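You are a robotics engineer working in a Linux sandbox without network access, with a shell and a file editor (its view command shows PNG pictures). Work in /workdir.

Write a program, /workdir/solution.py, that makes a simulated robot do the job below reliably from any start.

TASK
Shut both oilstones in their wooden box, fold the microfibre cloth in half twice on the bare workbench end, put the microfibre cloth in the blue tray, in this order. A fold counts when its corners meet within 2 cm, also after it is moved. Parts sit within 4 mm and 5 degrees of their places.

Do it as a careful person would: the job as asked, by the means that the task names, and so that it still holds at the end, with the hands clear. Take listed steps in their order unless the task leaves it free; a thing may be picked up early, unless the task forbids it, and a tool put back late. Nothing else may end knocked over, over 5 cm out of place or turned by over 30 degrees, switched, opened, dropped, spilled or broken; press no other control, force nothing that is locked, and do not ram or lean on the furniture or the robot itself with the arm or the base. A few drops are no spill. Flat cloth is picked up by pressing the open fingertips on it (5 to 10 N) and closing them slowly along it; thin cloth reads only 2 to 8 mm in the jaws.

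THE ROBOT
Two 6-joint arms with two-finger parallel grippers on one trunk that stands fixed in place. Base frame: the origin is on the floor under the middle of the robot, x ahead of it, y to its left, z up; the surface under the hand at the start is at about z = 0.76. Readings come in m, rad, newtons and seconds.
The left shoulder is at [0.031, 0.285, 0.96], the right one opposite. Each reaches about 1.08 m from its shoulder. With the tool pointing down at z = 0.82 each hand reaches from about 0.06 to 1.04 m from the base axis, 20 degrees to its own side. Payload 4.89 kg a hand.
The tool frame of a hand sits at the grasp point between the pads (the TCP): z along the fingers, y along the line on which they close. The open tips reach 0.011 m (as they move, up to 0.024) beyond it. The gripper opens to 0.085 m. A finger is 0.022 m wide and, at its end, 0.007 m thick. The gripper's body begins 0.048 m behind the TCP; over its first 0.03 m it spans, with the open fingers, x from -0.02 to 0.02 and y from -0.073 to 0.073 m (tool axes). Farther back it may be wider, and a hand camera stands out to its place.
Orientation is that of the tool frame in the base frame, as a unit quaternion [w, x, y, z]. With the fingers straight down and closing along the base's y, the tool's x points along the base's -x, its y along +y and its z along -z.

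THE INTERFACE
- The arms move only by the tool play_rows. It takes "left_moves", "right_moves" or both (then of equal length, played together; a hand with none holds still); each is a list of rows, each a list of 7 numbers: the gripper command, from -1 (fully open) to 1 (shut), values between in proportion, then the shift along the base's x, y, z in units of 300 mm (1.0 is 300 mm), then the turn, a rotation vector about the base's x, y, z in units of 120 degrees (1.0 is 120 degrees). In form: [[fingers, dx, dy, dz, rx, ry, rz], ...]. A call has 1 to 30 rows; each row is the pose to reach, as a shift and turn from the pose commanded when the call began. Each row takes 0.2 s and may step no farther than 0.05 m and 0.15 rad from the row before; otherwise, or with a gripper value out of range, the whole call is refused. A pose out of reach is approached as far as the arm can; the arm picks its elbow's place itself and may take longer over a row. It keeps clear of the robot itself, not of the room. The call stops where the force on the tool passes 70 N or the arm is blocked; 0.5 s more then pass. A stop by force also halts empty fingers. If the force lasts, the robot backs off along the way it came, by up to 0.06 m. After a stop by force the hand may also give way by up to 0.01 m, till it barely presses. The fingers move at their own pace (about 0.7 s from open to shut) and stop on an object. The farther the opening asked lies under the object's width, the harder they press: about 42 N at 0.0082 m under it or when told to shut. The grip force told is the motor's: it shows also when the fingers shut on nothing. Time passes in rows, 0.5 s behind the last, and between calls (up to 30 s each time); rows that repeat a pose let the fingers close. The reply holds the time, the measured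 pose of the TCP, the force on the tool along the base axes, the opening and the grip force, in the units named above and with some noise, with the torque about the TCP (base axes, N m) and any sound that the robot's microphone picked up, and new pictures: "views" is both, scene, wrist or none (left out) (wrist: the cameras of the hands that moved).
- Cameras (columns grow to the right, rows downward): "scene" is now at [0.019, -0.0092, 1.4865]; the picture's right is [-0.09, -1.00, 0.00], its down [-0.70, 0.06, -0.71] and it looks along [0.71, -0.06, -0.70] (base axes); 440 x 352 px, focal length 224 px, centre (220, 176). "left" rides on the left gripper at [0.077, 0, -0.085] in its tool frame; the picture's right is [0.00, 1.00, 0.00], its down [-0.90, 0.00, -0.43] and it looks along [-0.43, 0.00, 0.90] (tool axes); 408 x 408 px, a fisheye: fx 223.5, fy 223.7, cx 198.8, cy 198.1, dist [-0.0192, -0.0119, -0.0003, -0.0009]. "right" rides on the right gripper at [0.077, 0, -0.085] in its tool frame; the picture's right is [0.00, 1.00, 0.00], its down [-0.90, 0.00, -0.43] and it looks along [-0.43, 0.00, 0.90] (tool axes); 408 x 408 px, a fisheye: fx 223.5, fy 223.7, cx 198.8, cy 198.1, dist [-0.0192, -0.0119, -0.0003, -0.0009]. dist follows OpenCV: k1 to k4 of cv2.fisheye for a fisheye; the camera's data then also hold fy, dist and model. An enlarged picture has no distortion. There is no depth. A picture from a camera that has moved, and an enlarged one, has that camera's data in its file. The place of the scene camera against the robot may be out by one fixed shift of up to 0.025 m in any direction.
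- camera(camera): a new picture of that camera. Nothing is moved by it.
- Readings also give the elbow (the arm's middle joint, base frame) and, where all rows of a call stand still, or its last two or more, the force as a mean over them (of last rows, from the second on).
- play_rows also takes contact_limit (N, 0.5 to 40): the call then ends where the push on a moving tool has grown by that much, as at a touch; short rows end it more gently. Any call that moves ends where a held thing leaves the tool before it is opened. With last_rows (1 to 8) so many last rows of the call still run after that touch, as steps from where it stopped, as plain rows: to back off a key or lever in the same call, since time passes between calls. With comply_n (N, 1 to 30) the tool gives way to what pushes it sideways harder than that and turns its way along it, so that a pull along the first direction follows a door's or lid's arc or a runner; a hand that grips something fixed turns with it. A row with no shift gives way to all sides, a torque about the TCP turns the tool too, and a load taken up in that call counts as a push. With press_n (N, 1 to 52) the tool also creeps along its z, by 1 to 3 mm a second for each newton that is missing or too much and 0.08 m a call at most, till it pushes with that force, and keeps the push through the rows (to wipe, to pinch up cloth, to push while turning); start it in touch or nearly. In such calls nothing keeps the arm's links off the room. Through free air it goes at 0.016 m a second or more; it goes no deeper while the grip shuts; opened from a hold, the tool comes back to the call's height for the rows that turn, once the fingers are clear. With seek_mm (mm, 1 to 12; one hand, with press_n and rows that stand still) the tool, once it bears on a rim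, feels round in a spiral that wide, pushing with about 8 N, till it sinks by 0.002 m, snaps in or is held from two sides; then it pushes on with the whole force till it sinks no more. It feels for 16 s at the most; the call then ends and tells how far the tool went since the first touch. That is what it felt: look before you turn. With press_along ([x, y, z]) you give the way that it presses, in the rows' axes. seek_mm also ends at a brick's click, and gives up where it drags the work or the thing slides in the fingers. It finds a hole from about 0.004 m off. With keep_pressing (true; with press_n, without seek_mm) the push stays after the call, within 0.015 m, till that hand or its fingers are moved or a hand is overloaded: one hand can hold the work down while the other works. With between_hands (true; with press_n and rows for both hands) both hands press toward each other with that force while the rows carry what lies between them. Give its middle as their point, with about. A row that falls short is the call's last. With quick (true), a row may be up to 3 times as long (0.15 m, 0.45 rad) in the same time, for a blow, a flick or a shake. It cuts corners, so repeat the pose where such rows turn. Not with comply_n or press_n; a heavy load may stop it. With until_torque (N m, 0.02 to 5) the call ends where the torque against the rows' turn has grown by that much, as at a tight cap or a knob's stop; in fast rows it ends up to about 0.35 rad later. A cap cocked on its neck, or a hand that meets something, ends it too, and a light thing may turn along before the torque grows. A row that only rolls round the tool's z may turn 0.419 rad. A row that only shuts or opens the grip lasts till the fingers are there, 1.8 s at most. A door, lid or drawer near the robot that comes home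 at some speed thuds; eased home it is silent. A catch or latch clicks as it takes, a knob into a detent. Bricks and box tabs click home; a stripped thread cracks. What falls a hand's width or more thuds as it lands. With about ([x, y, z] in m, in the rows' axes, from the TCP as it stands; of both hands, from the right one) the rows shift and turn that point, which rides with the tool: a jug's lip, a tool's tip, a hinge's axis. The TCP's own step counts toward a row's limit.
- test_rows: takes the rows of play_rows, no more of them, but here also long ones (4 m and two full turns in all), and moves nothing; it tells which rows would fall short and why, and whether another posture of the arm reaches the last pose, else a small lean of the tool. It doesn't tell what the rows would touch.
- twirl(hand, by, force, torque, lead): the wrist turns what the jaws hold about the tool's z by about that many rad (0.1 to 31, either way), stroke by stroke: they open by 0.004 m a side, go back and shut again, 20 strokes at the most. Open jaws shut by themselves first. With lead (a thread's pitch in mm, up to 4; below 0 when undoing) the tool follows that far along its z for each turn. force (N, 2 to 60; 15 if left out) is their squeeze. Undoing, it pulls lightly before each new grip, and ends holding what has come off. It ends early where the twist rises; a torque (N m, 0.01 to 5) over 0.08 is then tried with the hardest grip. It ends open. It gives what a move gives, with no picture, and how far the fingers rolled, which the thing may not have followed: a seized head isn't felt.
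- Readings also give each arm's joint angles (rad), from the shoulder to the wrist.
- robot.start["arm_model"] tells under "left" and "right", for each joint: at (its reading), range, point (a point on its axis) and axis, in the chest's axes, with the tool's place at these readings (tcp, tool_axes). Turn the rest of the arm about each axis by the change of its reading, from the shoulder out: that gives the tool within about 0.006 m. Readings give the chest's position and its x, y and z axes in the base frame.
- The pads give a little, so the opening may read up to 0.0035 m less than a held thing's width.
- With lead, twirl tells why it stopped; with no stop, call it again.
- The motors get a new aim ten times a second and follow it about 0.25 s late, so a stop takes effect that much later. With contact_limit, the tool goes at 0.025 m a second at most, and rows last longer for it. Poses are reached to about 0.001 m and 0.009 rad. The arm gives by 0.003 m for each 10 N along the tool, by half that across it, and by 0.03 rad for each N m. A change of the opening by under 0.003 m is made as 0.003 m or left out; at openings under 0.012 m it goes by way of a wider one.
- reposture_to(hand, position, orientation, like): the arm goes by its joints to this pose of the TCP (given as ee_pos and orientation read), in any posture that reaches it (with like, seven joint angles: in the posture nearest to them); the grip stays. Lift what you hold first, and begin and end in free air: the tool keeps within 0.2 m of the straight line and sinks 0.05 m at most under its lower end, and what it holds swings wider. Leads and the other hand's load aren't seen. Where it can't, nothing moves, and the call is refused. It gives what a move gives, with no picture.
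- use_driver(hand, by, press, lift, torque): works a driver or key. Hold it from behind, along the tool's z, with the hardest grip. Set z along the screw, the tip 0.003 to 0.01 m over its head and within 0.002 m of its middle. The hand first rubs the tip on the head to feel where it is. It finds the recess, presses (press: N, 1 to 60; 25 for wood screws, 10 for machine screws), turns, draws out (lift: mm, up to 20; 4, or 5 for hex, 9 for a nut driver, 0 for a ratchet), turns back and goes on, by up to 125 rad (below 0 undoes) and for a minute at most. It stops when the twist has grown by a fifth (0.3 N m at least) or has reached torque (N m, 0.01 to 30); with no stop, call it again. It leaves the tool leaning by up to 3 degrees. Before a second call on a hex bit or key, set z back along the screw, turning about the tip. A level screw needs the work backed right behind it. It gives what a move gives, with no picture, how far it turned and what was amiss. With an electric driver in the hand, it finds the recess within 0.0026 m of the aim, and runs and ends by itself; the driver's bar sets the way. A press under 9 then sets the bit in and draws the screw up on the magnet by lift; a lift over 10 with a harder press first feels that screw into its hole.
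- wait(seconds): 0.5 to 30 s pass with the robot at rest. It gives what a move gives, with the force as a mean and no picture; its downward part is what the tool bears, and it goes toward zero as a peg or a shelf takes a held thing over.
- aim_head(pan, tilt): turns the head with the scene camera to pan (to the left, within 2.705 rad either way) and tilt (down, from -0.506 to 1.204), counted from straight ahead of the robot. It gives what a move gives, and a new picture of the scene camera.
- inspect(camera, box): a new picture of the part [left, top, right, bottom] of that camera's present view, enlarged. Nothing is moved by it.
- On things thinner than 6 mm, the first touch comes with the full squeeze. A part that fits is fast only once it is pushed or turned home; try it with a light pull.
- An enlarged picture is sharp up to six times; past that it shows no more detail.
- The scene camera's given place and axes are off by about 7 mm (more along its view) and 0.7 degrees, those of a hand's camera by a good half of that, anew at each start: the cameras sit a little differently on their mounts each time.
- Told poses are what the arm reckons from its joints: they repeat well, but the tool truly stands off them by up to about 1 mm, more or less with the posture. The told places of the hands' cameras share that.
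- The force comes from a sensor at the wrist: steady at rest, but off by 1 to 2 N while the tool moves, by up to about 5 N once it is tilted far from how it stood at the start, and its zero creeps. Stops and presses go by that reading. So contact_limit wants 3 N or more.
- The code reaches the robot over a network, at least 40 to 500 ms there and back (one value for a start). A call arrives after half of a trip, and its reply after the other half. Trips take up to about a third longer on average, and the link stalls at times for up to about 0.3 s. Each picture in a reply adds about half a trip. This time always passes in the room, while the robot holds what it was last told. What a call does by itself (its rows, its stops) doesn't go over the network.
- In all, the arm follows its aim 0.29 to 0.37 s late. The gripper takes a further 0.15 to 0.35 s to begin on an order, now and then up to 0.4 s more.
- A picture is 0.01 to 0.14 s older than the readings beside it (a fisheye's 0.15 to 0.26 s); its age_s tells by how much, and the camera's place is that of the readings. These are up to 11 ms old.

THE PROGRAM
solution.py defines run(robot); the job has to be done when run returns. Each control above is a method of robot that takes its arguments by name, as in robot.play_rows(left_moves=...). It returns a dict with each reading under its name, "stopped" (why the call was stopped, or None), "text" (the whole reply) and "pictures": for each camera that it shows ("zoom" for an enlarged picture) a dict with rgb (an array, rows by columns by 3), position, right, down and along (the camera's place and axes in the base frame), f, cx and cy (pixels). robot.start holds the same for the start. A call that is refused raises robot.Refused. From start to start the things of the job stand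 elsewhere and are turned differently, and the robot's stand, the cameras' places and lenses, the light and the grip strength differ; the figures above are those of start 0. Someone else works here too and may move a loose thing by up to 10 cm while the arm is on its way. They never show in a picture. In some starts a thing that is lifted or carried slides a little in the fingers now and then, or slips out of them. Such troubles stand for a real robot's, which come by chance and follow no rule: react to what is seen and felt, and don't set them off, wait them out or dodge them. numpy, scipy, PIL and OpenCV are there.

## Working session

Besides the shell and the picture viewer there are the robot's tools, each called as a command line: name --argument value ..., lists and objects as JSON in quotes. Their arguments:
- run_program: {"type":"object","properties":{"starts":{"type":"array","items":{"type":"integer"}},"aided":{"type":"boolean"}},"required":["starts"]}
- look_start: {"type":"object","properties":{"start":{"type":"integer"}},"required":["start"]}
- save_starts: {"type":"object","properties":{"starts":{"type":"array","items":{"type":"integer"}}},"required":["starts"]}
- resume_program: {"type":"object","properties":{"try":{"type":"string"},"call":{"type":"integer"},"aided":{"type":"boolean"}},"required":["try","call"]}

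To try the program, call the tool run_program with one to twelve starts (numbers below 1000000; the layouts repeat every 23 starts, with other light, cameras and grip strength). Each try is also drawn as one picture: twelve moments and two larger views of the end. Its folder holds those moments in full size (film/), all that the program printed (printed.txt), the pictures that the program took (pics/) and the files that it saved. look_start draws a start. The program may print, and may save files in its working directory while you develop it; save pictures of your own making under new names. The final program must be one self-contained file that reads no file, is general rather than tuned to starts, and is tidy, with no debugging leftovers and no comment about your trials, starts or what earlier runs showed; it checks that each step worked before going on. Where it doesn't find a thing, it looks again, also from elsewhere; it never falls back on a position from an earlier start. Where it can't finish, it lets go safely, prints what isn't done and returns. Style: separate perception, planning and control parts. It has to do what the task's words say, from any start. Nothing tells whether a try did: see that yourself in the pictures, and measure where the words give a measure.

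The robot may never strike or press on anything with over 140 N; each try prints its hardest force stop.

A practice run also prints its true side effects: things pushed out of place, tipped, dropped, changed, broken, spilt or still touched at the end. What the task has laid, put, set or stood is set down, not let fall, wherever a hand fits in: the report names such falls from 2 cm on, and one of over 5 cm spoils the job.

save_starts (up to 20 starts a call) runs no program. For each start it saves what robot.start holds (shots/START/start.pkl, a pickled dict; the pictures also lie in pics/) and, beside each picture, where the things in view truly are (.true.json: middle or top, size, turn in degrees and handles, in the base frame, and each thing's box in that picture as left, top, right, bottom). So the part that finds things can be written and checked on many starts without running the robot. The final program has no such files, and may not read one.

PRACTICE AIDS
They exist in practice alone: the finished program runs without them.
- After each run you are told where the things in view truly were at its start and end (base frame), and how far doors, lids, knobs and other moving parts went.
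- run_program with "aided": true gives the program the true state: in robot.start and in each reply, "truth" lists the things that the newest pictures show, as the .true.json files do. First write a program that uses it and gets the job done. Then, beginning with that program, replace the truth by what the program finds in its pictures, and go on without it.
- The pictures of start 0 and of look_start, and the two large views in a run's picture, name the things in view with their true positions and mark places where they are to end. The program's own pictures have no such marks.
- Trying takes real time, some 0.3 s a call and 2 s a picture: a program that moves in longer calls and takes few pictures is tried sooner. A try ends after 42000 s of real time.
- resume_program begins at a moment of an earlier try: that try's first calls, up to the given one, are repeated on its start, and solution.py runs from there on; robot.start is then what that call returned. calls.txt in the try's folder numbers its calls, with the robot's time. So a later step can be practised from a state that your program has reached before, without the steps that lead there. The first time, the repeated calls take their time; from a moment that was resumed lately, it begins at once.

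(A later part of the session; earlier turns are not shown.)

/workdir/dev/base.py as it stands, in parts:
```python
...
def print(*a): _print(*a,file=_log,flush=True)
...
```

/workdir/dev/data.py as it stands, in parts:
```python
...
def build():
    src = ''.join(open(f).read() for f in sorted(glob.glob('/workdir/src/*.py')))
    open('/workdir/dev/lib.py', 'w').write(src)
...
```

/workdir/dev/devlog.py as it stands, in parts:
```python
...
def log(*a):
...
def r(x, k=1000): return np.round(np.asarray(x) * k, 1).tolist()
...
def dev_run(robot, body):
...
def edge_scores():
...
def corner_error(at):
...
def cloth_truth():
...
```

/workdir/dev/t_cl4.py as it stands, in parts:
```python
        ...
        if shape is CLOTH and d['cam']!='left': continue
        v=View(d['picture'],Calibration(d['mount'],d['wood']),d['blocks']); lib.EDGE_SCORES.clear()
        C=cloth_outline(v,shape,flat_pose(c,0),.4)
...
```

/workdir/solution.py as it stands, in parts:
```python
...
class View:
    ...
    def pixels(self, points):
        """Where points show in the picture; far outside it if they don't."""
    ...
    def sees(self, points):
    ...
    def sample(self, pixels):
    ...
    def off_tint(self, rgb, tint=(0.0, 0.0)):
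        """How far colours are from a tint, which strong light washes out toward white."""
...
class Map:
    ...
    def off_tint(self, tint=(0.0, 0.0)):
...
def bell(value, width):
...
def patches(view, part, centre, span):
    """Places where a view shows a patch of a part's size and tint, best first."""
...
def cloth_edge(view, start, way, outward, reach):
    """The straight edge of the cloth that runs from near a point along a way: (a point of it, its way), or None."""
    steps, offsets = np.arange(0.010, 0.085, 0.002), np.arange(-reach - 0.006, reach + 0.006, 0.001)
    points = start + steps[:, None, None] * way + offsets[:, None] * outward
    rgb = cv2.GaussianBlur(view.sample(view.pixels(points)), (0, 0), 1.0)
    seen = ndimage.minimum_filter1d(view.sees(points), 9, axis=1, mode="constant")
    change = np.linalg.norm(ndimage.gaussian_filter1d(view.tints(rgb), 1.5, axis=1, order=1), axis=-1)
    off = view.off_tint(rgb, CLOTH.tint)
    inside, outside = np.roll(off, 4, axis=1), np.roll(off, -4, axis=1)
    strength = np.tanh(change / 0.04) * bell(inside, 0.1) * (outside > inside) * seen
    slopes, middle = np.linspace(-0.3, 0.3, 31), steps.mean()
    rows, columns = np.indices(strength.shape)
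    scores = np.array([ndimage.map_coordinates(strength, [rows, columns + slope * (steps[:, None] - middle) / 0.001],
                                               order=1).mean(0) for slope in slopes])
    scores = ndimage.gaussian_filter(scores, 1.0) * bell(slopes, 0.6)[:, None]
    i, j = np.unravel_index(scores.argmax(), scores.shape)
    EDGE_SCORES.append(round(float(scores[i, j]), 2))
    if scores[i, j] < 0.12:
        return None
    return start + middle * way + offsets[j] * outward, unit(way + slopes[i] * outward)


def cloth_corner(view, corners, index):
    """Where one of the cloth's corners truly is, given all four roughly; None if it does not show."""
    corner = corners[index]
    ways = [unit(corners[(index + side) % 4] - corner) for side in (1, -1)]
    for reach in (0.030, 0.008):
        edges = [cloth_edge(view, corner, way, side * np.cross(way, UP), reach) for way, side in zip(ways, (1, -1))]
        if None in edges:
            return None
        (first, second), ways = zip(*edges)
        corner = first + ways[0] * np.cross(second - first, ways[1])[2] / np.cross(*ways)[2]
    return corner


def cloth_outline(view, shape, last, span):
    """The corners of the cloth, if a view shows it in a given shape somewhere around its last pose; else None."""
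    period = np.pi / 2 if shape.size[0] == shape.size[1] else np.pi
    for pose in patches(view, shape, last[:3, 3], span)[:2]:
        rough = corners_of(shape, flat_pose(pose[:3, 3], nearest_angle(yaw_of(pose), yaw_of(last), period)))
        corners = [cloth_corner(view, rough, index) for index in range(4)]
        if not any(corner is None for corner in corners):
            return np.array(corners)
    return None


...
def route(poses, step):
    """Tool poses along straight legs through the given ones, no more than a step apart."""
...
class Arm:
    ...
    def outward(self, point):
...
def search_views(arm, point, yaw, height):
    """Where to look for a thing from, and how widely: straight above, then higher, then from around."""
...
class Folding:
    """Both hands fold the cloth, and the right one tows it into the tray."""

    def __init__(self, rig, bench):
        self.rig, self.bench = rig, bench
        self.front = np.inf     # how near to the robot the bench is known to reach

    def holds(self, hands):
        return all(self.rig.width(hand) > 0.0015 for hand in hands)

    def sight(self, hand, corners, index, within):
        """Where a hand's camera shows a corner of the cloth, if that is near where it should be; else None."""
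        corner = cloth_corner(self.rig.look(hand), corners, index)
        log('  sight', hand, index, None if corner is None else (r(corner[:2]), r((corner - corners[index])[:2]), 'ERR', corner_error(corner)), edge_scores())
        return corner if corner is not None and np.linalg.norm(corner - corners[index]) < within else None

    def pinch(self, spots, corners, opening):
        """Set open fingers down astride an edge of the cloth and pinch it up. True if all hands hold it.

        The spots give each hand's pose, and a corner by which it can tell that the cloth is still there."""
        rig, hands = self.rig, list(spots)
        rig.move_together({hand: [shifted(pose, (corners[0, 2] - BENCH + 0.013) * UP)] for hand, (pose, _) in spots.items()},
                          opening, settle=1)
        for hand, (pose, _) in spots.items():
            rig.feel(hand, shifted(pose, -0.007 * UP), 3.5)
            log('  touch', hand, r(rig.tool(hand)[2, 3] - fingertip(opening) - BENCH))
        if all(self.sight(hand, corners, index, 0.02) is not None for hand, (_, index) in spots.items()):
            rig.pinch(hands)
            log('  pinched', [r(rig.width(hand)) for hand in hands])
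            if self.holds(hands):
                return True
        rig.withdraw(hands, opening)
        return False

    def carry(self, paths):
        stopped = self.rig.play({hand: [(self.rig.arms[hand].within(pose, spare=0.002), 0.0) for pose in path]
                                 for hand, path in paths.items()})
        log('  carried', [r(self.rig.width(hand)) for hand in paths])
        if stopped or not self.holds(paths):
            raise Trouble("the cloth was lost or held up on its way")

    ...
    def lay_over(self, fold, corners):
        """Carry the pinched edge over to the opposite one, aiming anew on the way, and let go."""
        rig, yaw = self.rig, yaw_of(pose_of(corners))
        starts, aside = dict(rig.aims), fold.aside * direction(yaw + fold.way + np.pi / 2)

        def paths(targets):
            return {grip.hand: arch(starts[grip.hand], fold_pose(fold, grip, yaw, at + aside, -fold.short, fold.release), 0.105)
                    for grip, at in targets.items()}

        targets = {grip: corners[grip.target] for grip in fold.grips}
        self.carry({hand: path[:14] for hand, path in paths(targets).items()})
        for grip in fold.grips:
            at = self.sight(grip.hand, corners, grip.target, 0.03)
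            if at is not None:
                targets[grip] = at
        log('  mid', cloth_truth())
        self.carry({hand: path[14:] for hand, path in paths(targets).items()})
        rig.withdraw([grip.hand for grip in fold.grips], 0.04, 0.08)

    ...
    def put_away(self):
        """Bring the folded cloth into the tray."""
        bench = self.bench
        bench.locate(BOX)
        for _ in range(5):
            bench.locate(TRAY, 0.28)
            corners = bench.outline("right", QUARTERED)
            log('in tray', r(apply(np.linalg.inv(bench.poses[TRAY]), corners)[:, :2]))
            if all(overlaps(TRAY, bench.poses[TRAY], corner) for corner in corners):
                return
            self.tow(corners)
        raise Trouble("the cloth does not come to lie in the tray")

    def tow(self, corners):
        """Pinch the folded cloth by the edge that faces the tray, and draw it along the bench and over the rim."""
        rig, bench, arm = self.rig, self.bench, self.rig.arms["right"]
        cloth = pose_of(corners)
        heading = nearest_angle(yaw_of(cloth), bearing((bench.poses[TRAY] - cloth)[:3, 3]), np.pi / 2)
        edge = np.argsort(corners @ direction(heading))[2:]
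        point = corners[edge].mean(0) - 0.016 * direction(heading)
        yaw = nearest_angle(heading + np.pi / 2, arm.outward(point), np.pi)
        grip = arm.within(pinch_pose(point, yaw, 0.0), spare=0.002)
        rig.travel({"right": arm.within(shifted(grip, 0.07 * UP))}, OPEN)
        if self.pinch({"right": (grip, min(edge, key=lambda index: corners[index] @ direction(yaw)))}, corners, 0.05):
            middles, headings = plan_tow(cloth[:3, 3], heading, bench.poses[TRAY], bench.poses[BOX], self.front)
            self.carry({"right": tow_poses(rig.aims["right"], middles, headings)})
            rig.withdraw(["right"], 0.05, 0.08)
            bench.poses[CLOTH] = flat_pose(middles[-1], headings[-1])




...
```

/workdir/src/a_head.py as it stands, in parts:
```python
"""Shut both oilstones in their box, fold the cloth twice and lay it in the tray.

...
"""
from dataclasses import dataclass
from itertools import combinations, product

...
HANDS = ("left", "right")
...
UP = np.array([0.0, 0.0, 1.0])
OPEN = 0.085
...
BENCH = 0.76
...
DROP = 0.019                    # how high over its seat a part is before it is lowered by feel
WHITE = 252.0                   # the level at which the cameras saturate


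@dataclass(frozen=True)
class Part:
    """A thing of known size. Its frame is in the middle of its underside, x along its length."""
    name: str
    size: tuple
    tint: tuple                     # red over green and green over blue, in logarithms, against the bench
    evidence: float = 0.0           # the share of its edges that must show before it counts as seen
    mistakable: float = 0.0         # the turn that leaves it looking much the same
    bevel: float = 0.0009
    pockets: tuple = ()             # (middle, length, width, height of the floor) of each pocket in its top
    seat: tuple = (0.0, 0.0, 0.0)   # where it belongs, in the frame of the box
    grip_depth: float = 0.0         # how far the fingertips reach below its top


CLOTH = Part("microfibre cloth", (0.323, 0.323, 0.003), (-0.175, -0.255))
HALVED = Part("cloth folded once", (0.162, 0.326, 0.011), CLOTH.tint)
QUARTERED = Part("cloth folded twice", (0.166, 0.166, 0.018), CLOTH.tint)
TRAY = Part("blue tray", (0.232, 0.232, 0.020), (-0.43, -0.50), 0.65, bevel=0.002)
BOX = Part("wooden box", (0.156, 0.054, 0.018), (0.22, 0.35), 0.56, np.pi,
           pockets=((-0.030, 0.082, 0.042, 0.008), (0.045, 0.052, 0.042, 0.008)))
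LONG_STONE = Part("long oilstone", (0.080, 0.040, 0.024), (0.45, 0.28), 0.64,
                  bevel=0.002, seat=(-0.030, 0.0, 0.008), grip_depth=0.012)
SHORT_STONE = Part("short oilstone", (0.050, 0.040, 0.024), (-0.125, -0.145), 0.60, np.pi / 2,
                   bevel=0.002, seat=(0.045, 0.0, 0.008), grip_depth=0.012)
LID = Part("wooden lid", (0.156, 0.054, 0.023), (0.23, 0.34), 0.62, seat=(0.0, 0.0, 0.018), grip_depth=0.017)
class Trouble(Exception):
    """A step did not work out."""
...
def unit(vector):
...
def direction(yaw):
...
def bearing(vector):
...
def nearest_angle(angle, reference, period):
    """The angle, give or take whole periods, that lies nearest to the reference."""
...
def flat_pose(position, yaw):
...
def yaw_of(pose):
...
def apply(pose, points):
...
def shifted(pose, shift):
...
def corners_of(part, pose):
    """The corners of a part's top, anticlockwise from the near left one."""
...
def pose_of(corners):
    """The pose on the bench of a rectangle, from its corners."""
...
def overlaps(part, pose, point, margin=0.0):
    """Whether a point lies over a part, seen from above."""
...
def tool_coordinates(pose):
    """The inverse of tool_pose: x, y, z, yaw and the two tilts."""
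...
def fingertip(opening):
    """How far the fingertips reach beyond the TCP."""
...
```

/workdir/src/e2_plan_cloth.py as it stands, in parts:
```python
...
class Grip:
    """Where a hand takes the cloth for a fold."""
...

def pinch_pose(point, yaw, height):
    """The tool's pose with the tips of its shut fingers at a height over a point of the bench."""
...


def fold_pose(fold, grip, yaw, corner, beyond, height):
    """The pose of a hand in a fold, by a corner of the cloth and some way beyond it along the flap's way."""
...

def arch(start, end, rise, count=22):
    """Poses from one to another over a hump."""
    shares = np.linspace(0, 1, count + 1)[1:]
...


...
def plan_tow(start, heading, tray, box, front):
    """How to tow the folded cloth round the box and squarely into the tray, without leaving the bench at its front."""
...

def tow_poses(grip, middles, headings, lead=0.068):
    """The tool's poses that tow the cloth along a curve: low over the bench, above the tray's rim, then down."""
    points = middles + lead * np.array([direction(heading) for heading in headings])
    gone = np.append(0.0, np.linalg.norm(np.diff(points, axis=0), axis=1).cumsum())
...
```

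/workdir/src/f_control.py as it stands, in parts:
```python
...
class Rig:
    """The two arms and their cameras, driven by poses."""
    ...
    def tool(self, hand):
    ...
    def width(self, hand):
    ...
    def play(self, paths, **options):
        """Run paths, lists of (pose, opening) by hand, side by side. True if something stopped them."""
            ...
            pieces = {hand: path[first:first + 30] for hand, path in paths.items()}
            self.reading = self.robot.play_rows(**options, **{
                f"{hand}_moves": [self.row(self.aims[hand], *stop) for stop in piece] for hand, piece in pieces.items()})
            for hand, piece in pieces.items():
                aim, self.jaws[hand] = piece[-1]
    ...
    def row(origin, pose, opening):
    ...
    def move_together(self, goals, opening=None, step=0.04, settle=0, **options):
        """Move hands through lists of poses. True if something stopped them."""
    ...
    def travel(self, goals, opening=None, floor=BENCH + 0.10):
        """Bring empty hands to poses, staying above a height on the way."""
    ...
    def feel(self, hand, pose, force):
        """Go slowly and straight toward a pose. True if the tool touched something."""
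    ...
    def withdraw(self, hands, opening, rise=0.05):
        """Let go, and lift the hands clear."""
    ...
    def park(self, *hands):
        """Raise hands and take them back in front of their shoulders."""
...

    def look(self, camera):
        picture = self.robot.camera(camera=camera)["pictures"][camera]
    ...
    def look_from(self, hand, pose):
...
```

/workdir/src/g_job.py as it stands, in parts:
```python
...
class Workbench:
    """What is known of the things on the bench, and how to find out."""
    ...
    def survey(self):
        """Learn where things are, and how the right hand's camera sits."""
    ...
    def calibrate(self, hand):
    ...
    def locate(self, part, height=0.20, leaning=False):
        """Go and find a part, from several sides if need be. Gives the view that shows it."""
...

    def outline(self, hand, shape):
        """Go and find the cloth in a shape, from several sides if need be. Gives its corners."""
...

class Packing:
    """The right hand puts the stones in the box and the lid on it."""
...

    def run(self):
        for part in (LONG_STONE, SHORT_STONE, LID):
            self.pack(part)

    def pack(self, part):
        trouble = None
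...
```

```bash
cd /workdir && cat > src/d2_cloth.py <<'EOF'
def edge_strength(view, points):
    """Along rows of points, 1 mm apart, that lead out of the cloth: how much each looks like its edge.

    Light and shade hardly change a tint, so the edge is the first step in tint on the way out."""
    rgb = cv2.GaussianBlur(view.sample(view.pixels(points)), (0, 0), 1.0)
    tints, off = view.tints(rgb), view.off_tint(rgb, CLOTH.tint)
    step = np.linalg.norm(ndimage.gaussian_filter1d(tints, 1.5, axis=1, order=1), axis=-1)
    strayed = np.pad(np.linalg.norm(tints[:, 14:] - tints[:, :-14], axis=-1), ((0, 0), (14, 0)))
    within = bell(np.roll(off + 0.5 * np.maximum.accumulate(strayed, axis=1), 4, axis=1), 0.1)
    leaving = np.roll(off, -4, axis=1) > np.roll(off, 4, axis=1)
    seen = ndimage.minimum_filter1d(view.sees(points), 9, axis=1, mode="constant")
    return np.tanh(step / 0.03) * within * leaving * seen


def cloth_edge(view, start, way, outward, reach):
    """The straight edge of the cloth that runs from near a point along a way: (a point of it, its way), or None."""
    steps, offsets = np.arange(0.010, 0.085, 0.002), np.arange(-reach - 0.006, reach + 0.006, 0.001)
    strength = edge_strength(view, start + steps[:, None, None] * way + offsets[:, None] * outward)
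    rows, columns = np.indices(strength.shape)
    slopes, rises = np.linspace(-0.3, 0.3, 31), (steps[:, None] - steps.mean()) / 0.001
    scores = [ndimage.map_coordinates(strength, [rows, columns + slope * rises], order=1).mean(0) for slope in slopes]
    scores = ndimage.gaussian_filter(scores, 1.0) * bell(slopes, 0.6)[:, None]
    i, j = np.unravel_index(scores.argmax(), scores.shape)
    EDGE_SCORES.append(round(float(scores[i, j]), 2))
    if scores[i, j] < 0.12:
        return None
    return start + steps.mean() * way + offsets[j] * outward, unit(way + slopes[i] * outward)


def cloth_corner(view, corners, index):
    """Where one of the cloth's corners truly is, given all four roughly; None if it does not show."""
    corner = corners[index]
    ways = [unit(corners[(index + side) % 4] - corner) for side in (1, -1)]
    for reach in (0.030, 0.008):
        edges = [cloth_edge(view, corner, way, side * np.cross(way, UP), reach) for way, side in zip(ways, (1, -1))]
        if None in edges:
            return None
        (first, second), ways = zip(*edges)
        corner = first + ways[0] * np.cross(second - first, ways[1])[2] / np.cross(*ways)[2]
    return corner


def cloth_outline(view, shape, last, span):
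    """The corners of the cloth, if a view shows it in a given shape somewhere around its last pose; else None."""
    period = np.pi / 2 if shape.size[0] == shape.size[1] else np.pi
    for pose in patches(view, shape, last[:3, 3], span)[:2]:
        rough = corners_of(shape, flat_pose(pose[:3, 3], nearest_angle(yaw_of(pose), yaw_of(last), period)))
        corners = [cloth_corner(view, rough, index) for index in range(4)]
        if all(corner is not None for corner in corners):
            sides = np.linalg.norm(np.roll(corners, 1, axis=0) - corners, axis=1)
            if abs(sides - 2 * shape.size[:2]).max() < 0.022:
                return np.array(corners)
    return None


EDGE_SCORES = []
EOF
python - <<'EOF'
p='src/e2_plan_cloth.py'; s=open(p).read()
a=s.index('@dataclass(frozen=True)\nclass Fold'); b=s.index('def pinch_pose')
s=s[:a]+'''@dataclass(frozen=True)
class Fold:
    """How the cloth is folded in half."""
    grips: tuple
    way: float      # the direction in which the flap goes over, against the cloth's yaw
    short: float    # how far short of the other edge the fingers let go, as the pinched cloth springs out
    aside: float    # how far to the left the flap is laid, as it will have the shorter way round the next crease
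    release: float  # the height of the fingertips as they let go


FOLDS = {CLOTH: Fold((Grip("left", 0, 3, -np.pi / 2, 0.02), Grip("right", 1, 2, np.pi / 2, 0.02)),
                     way=0.0, short=0.033, aside=0.006, release=0.014),
         HALVED: Fold((Grip("left", 2, 3, 0.0, -0.078),),
                      way=np.pi / 2, short=0.026, aside=0.0, release=0.022)}


'''+s[b:]
s=s.replace('''def tow_poses(grip, middles, headings, lead=0.068):''','''def tow_poses(grip, middles, headings):''')
s=s.replace("points = middles + lead * np.array([direction(heading) for heading in headings])","leads = np.linspace(0.068, 0.060, len(middles))     # of the hand on the cloth's middle, which springs forward at last\n    points = middles + [lead * direction(heading) for lead, heading in zip(leads, headings)]")
open(p,'w').write(s)

p='src/g_job.py'; s=open(p).read()
a=s.index('    def outline(self'); b=s.index('class Packing')
s=s[:a]+'''    def outline(self, hand, *shapes):
        """Go and find the cloth in one of some shapes, from several sides if need be: (that shape, its corners)."""
        last, height = self.poses[CLOTH], 0.20 + max(shapes[0].size) / 2
        for pose, span in search_views(self.rig.arms[hand], last[:3, 3], 0.0, height):
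            view = self.rig.look_from(hand, pose)
            for shape in shapes:
                corners = cloth_outline(view, shape, last, span)
                if corners is not None:
                    log('outline', shape.name, (r(corners[:, :2]), 'sides', r(np.linalg.norm(corners - np.roll(corners, -1, 0), axis=1))), edge_scores(), cloth_truth())
                    self.poses[CLOTH] = pose_of(corners)
                    return shape, corners
                log('  no', shape.name, edge_scores())
            log('outline None', cloth_truth())
        raise Trouble("the cloth is not to be seen lying flat or neatly folded")


'''+s[b:]
s=s.replace('''    def run(self):
        for part in (LONG_STONE, SHORT_STONE, LID):
            self.pack(part)

''','')
open(p,'w').write(s)

p='src/f_control.py'; s=open(p).read()
s=s.replace('''            self.reading = self.robot.play_rows(**options, **{
                f"{hand}_moves": [self.row(self.aims[hand], *stop) for stop in piece] for hand, piece in pieces.items()})
''','''            rows = {f"{hand}_moves": [self.row(self.aims[hand], *stop) for stop in piece] for hand, piece in pieces.items()}
            try:
                self.reading = self.robot.play_rows(**rows, **options)
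            except self.robot.Refused as refusal:
                raise Trouble(f"a move was refused ({refusal})") from refusal
''')
s=s.replace('''    def look(self, camera):''','''    def stand_down(self):
        """Set down whatever the hands still hold, and take them clear."""
        for hand in HANDS:
            if self.jaws[hand] == 0.0:
                self.feel(hand, shifted(self.aims[hand], (BENCH - self.aims[hand][2, 3]) * UP), 4)
                self.withdraw([hand], 0.06)
        self.park(*HANDS)

    def look(self, camera):''')
open(p,'w').write(s)
EOF
cat > src/h_cloth.py <<'EOF'
class Folding:
    """Both hands fold the cloth, and the right one tows it into the tray."""

    def __init__(self, rig, bench):
        self.rig, self.bench = rig, bench
        self.front = np.inf     # how near to the robot the bench is known to reach

    def fold_twice(self):
        """Fold the cloth in half, looking before and after each fold, till it lies folded twice."""
        rig, bench = self.rig, self.bench
        rig.park("right")
        bench.calibrate("left")
        for _ in range(8):
            shape, corners = bench.outline("left", CLOTH, HALVED, QUARTERED)
            self.front = min(self.front, corners[:, 0].min(), corners_of(TRAY, bench.poses[TRAY])[:, 0].min())
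            if shape is QUARTERED:
                rig.park("left")
                return
            fold = FOLDS[shape]
            if self.take_edge(fold, corners):
                corners = corners - GATHERED * direction(yaw_of(pose_of(corners)) + fold.way)
                self.lay_over(fold, self.draw_back(corners) if shape is CLOTH else corners)
            rig.park("right")
        raise Trouble("the fingers do not get hold of the cloth")

    def put_away(self):
        """Tow the folded cloth, looking before and after, till it lies in the tray."""
        bench = self.bench
        bench.locate(BOX)
        for _ in range(5):
            bench.locate(TRAY, 0.28)
            _, corners = bench.outline("right", QUARTERED)
            log('in tray', r(apply(np.linalg.inv(bench.poses[TRAY]), corners)[:, :2]))
            if all(overlaps(TRAY, bench.poses[TRAY], corner) for corner in corners):
                return
            self.tow(corners)
        raise Trouble("the cloth does not come to lie in the tray")

    def holds(self, hand):
        return self.rig.width(hand) > 0.0015

    def sight(self, hand, corners, index, within):
        """Where a hand's camera shows a corner of the cloth, if that is near where it should be; else None."""
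        corner = cloth_corner(self.rig.look(hand), corners, index)
        log('  sight', hand, index, None if corner is None else (r(corner[:2]), r((corner - corners[index])[:2]), 'ERR', corner_error(corner)), edge_scores())
        return corner if corner is not None and np.linalg.norm(corner - corners[index]) < within else None

    def pinch(self, poses, corners, landmarks, opening):
        """Set open fingers down astride an edge of the cloth and pinch it up. True if all hands hold it.

        Each hand first makes sure, by its landmark among the corners, that the cloth is still there."""
        rig, hands = self.rig, list(poses)
        rig.move_together({hand: [shifted(poses[hand], (corners[0, 2] - BENCH + 0.013) * UP)] for hand in hands},
                          opening, settle=1)
        for hand in hands:
            rig.feel(hand, shifted(poses[hand], -0.007 * UP), 3.5)
            log('  touch', hand, r(rig.tool(hand)[2, 3] - fingertip(opening) - BENCH))
        if all(self.sight(hand, corners, landmarks[hand], 0.02) is not None for hand in hands):
            rig.pinch(hands)
            log('  pinched', [r(rig.width(hand)) for hand in hands])
            if all(map(self.holds, hands)):
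                return True
        log('TROUBLE no pinch')
        rig.withdraw(hands, opening)
        return False

    def carry(self, paths):
        """Carry the cloth along paths, by hand. True if all hands got there with it."""
        stopped = self.rig.play({hand: [(self.rig.arms[hand].within(pose, spare=0.002), 0.0) for pose in path]
                                 for hand, path in paths.items()})
        log('  carried', [r(self.rig.width(hand)) for hand in paths])
        return not stopped and all(map(self.holds, paths))

    def take_edge(self, fold, corners):
        """Look closely at the edge that is to go over, and pinch it up. True if that worked."""
        yaw = yaw_of(pose_of(corners))
        self.rig.travel({grip.hand: fold_pose(fold, grip, yaw, corners[grip.corner], 0.012, 0.07) for grip in fold.grips}, OPEN)
        seen = {grip: self.sight(grip.hand, corners, grip.corner, 0.015) for grip in fold.grips}
        if any(corner is None for corner in seen.values()):
            return False
        poses = {grip.hand: fold_pose(fold, grip, yaw, corner, 0.014, 0.0) for grip, corner in seen.items()}
        return self.pinch(poses, corners, {grip.hand: grip.corner for grip in fold.grips}, 0.04)

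    def draw_back(self, corners):
        """Draw the open cloth toward the robot, clear of what stands behind it. Gives its corners."""
        aims = self.rig.aims
        pull = -np.clip(0.13 + corners[:, 0].min() - self.front, 0.0, 0.18) * pose_of(corners)[:3, 0]
        if not self.carry({hand: route([aims[hand], shifted(aims[hand], 0.01 * UP), shifted(aims[hand], pull + 0.015 * UP)], 0.015)
                           for hand in HANDS}):
            raise Trouble("the cloth was lost or held up on its way")
        return corners + pull

    def lay_over(self, fold, corners):
        """Carry the pinched edge over to the opposite one, aiming anew on the way, and let go."""
        rig, yaw = self.rig, yaw_of(pose_of(corners))
        starts, aside = dict(rig.aims), fold.aside * direction(yaw + fold.way + np.pi / 2)
        targets = {grip: corners[grip.target] for grip in fold.grips}

        def paths(part):
            return {grip.hand: arch(starts[grip.hand], fold_pose(fold, grip, yaw, at + aside, -fold.short, fold.release))[part]
                    for grip, at in targets.items()}

        if self.carry(paths(slice(14))):
            for grip in fold.grips:
                seen = self.sight(grip.hand, corners, grip.target, 0.03)
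                targets[grip] = targets[grip] if seen is None else seen
            if self.carry(paths(slice(14, None))):
                rig.withdraw([grip.hand for grip in fold.grips], 0.04, 0.08)
                self.bench.poses[CLOTH] = shifted(pose_of(corners), CLOTH.size[0] / 4 * direction(yaw + fold.way))
                return
        raise Trouble("the cloth was lost or held up on its way")

    def tow(self, corners):
        """Pinch the folded cloth by the edge that faces the tray, and draw it along the bench and over the rim."""
        rig, bench, arm = self.rig, self.bench, self.rig.arms["right"]
        cloth, tray = pose_of(corners), bench.poses[TRAY]
        heading = nearest_angle(yaw_of(cloth), bearing((tray - cloth)[:3, 3]), np.pi / 2)
        edge = np.argsort(corners @ direction(heading))[2:]
        point = corners[edge].mean(0) - 0.016 * direction(heading)
        yaw = nearest_angle(heading + np.pi / 2, arm.outward(point), np.pi)
        grip = arm.within(pinch_pose(point, yaw, 0.0), spare=0.002)
        middles, headings = plan_tow(cloth[:3, 3], heading, tray, bench.poses[BOX], self.front)
        rig.travel({"right": arm.within(shifted(grip, 0.07 * UP))}, OPEN)
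        if self.pinch({"right": grip}, corners, {"right": min(edge, key=lambda end: corners[end] @ direction(yaw))}, 0.05):
            self.carry({"right": tow_poses(rig.aims["right"], middles, headings)})
            rig.withdraw(["right"], 0.05, 0.08)
            yaw = yaw_of(cloth) + tool_coordinates(rig.aims["right"])[3] - yaw
            bench.poses[CLOTH] = flat_pose(rig.aims["right"][:3, 3] - 0.06 * direction(headings[-1]), yaw)


def run(robot):
    """Do the job step by step; where a step cannot be done, let go and tell what is left."""
    rig = Rig(robot)
    bench = Workbench(rig)
    packing, folding = Packing(rig, bench), Folding(rig, bench)
    steps = [("find the things", bench.survey),
             ("put the long oilstone in the box", partial(packing.pack, LONG_STONE)),
             ("put the short oilstone in the box", partial(packing.pack, SHORT_STONE)),
             ("shut the box", partial(packing.pack, LID)),
             ("fold the cloth twice", folding.fold_twice),
             ("put the cloth in the tray", folding.put_away)]
    try:
        while steps:
            steps[0][1]()
            log('STEP', steps[0][0], robot.n, rig.reading['time_s'])
            del steps[0]
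    except Trouble as trouble:
        print(f"Stopped: {trouble}.")
        log('TROUBLE stopped', trouble)
    finally:
        print(f"Not done: {'; '.join(name for name, _ in steps)}." if steps else "All done.")
        log('FAILED' if steps else 'DONE', rig.reading['time_s'])
        with suppress(Trouble):
            rig.stand_down()
EOF
python - <<'EOF'
p='/workdir/src/a_head.py'; s=open(p).read()
s=s.replace("from dataclasses import dataclass\n","from contextlib import suppress\nfrom dataclasses import dataclass\nfrom functools import partial\n")
s=s.replace("WHITE = 252.0","GATHERED = 0.016                # how far a pinch draws the cloth toward the pinched edge\nWHITE = 252.0")
open(p,'w').write(s)
p='/workdir/src/e2_plan_cloth.py'; s=open(p).read()
s=s.replace("def arch(start, end, rise, count=22):","def arch(start, end, rise=0.105, count=22):")
open(p,'w').write(s)
EOF
cat > dev/full.py <<'EOF'
_run = run
def run(robot): dev_run(robot, _run)
EOF
cat > dev/box.py <<'EOF'
def run(robot):
    def body(robot):
        rig = Rig(robot); bench = Workbench(rig)
        bench.survey(); p = Packing(rig, bench)
        for part in (LONG_STONE, SHORT_STONE, LID): p.pack(part)
        log('DONE', rig.reading['time_s'])
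    dev_run(robot, body)
EOF
cat > dev/final.py <<'EOF'
# builds the clean solution.py from src
import glob, re
src = ''.join(open(f).read() for f in sorted(glob.glob('/workdir/src/*.py')))
src = '\n'.join(l for l in src.split('\n') if not l.strip().startswith('log(') and 'EDGE_SCORES' not in l)
src = re.sub(r'\n{4,}', '\n\n\n', src).rstrip() + '\n'
open('/workdir/solution.py', 'w').write(src)
EOF
cd dev; python t_cl4.py; cd ..; cat src/*.py dev/devlog.py dev/box.py > solution.py; python -c "import solution"; rm -f log.txt
```

```text
019_start0 138 cloth folded twice tray [19.2, 3.8, 3.2, -0.3] 0.41
019_start0 140 cloth folded twice tray [20.6, 5.7, 3.4, -1.0] 0.45
cloth folded once 10 mean [2.5, 0.8, -0.6, -0.8] max [4.4, 2.5, 4.4, 5.9] score [0.56 0.57 0.73] centre 3.0
cloth folded twice 20 mean [-3.3, 4.3, -0.2, -4.0] max [5.8, 7.3, 5.0, 7.2] score [0.31 0.51 0.71] centre 7.5
cloth folded twice tray 20 mean [4.0, 4.9, 4.1, 0.2] max [20.6, 7.2, 7.3, 5.8] score [0.19 0.39 0.48] centre 6.4
microfibre cloth 36 mean [2.6, 3.4, 2.9, 4.4] max [4.3, 6.1, 10.8, 7.1] score [0.36 0.6  0.68] centre 8.3
```

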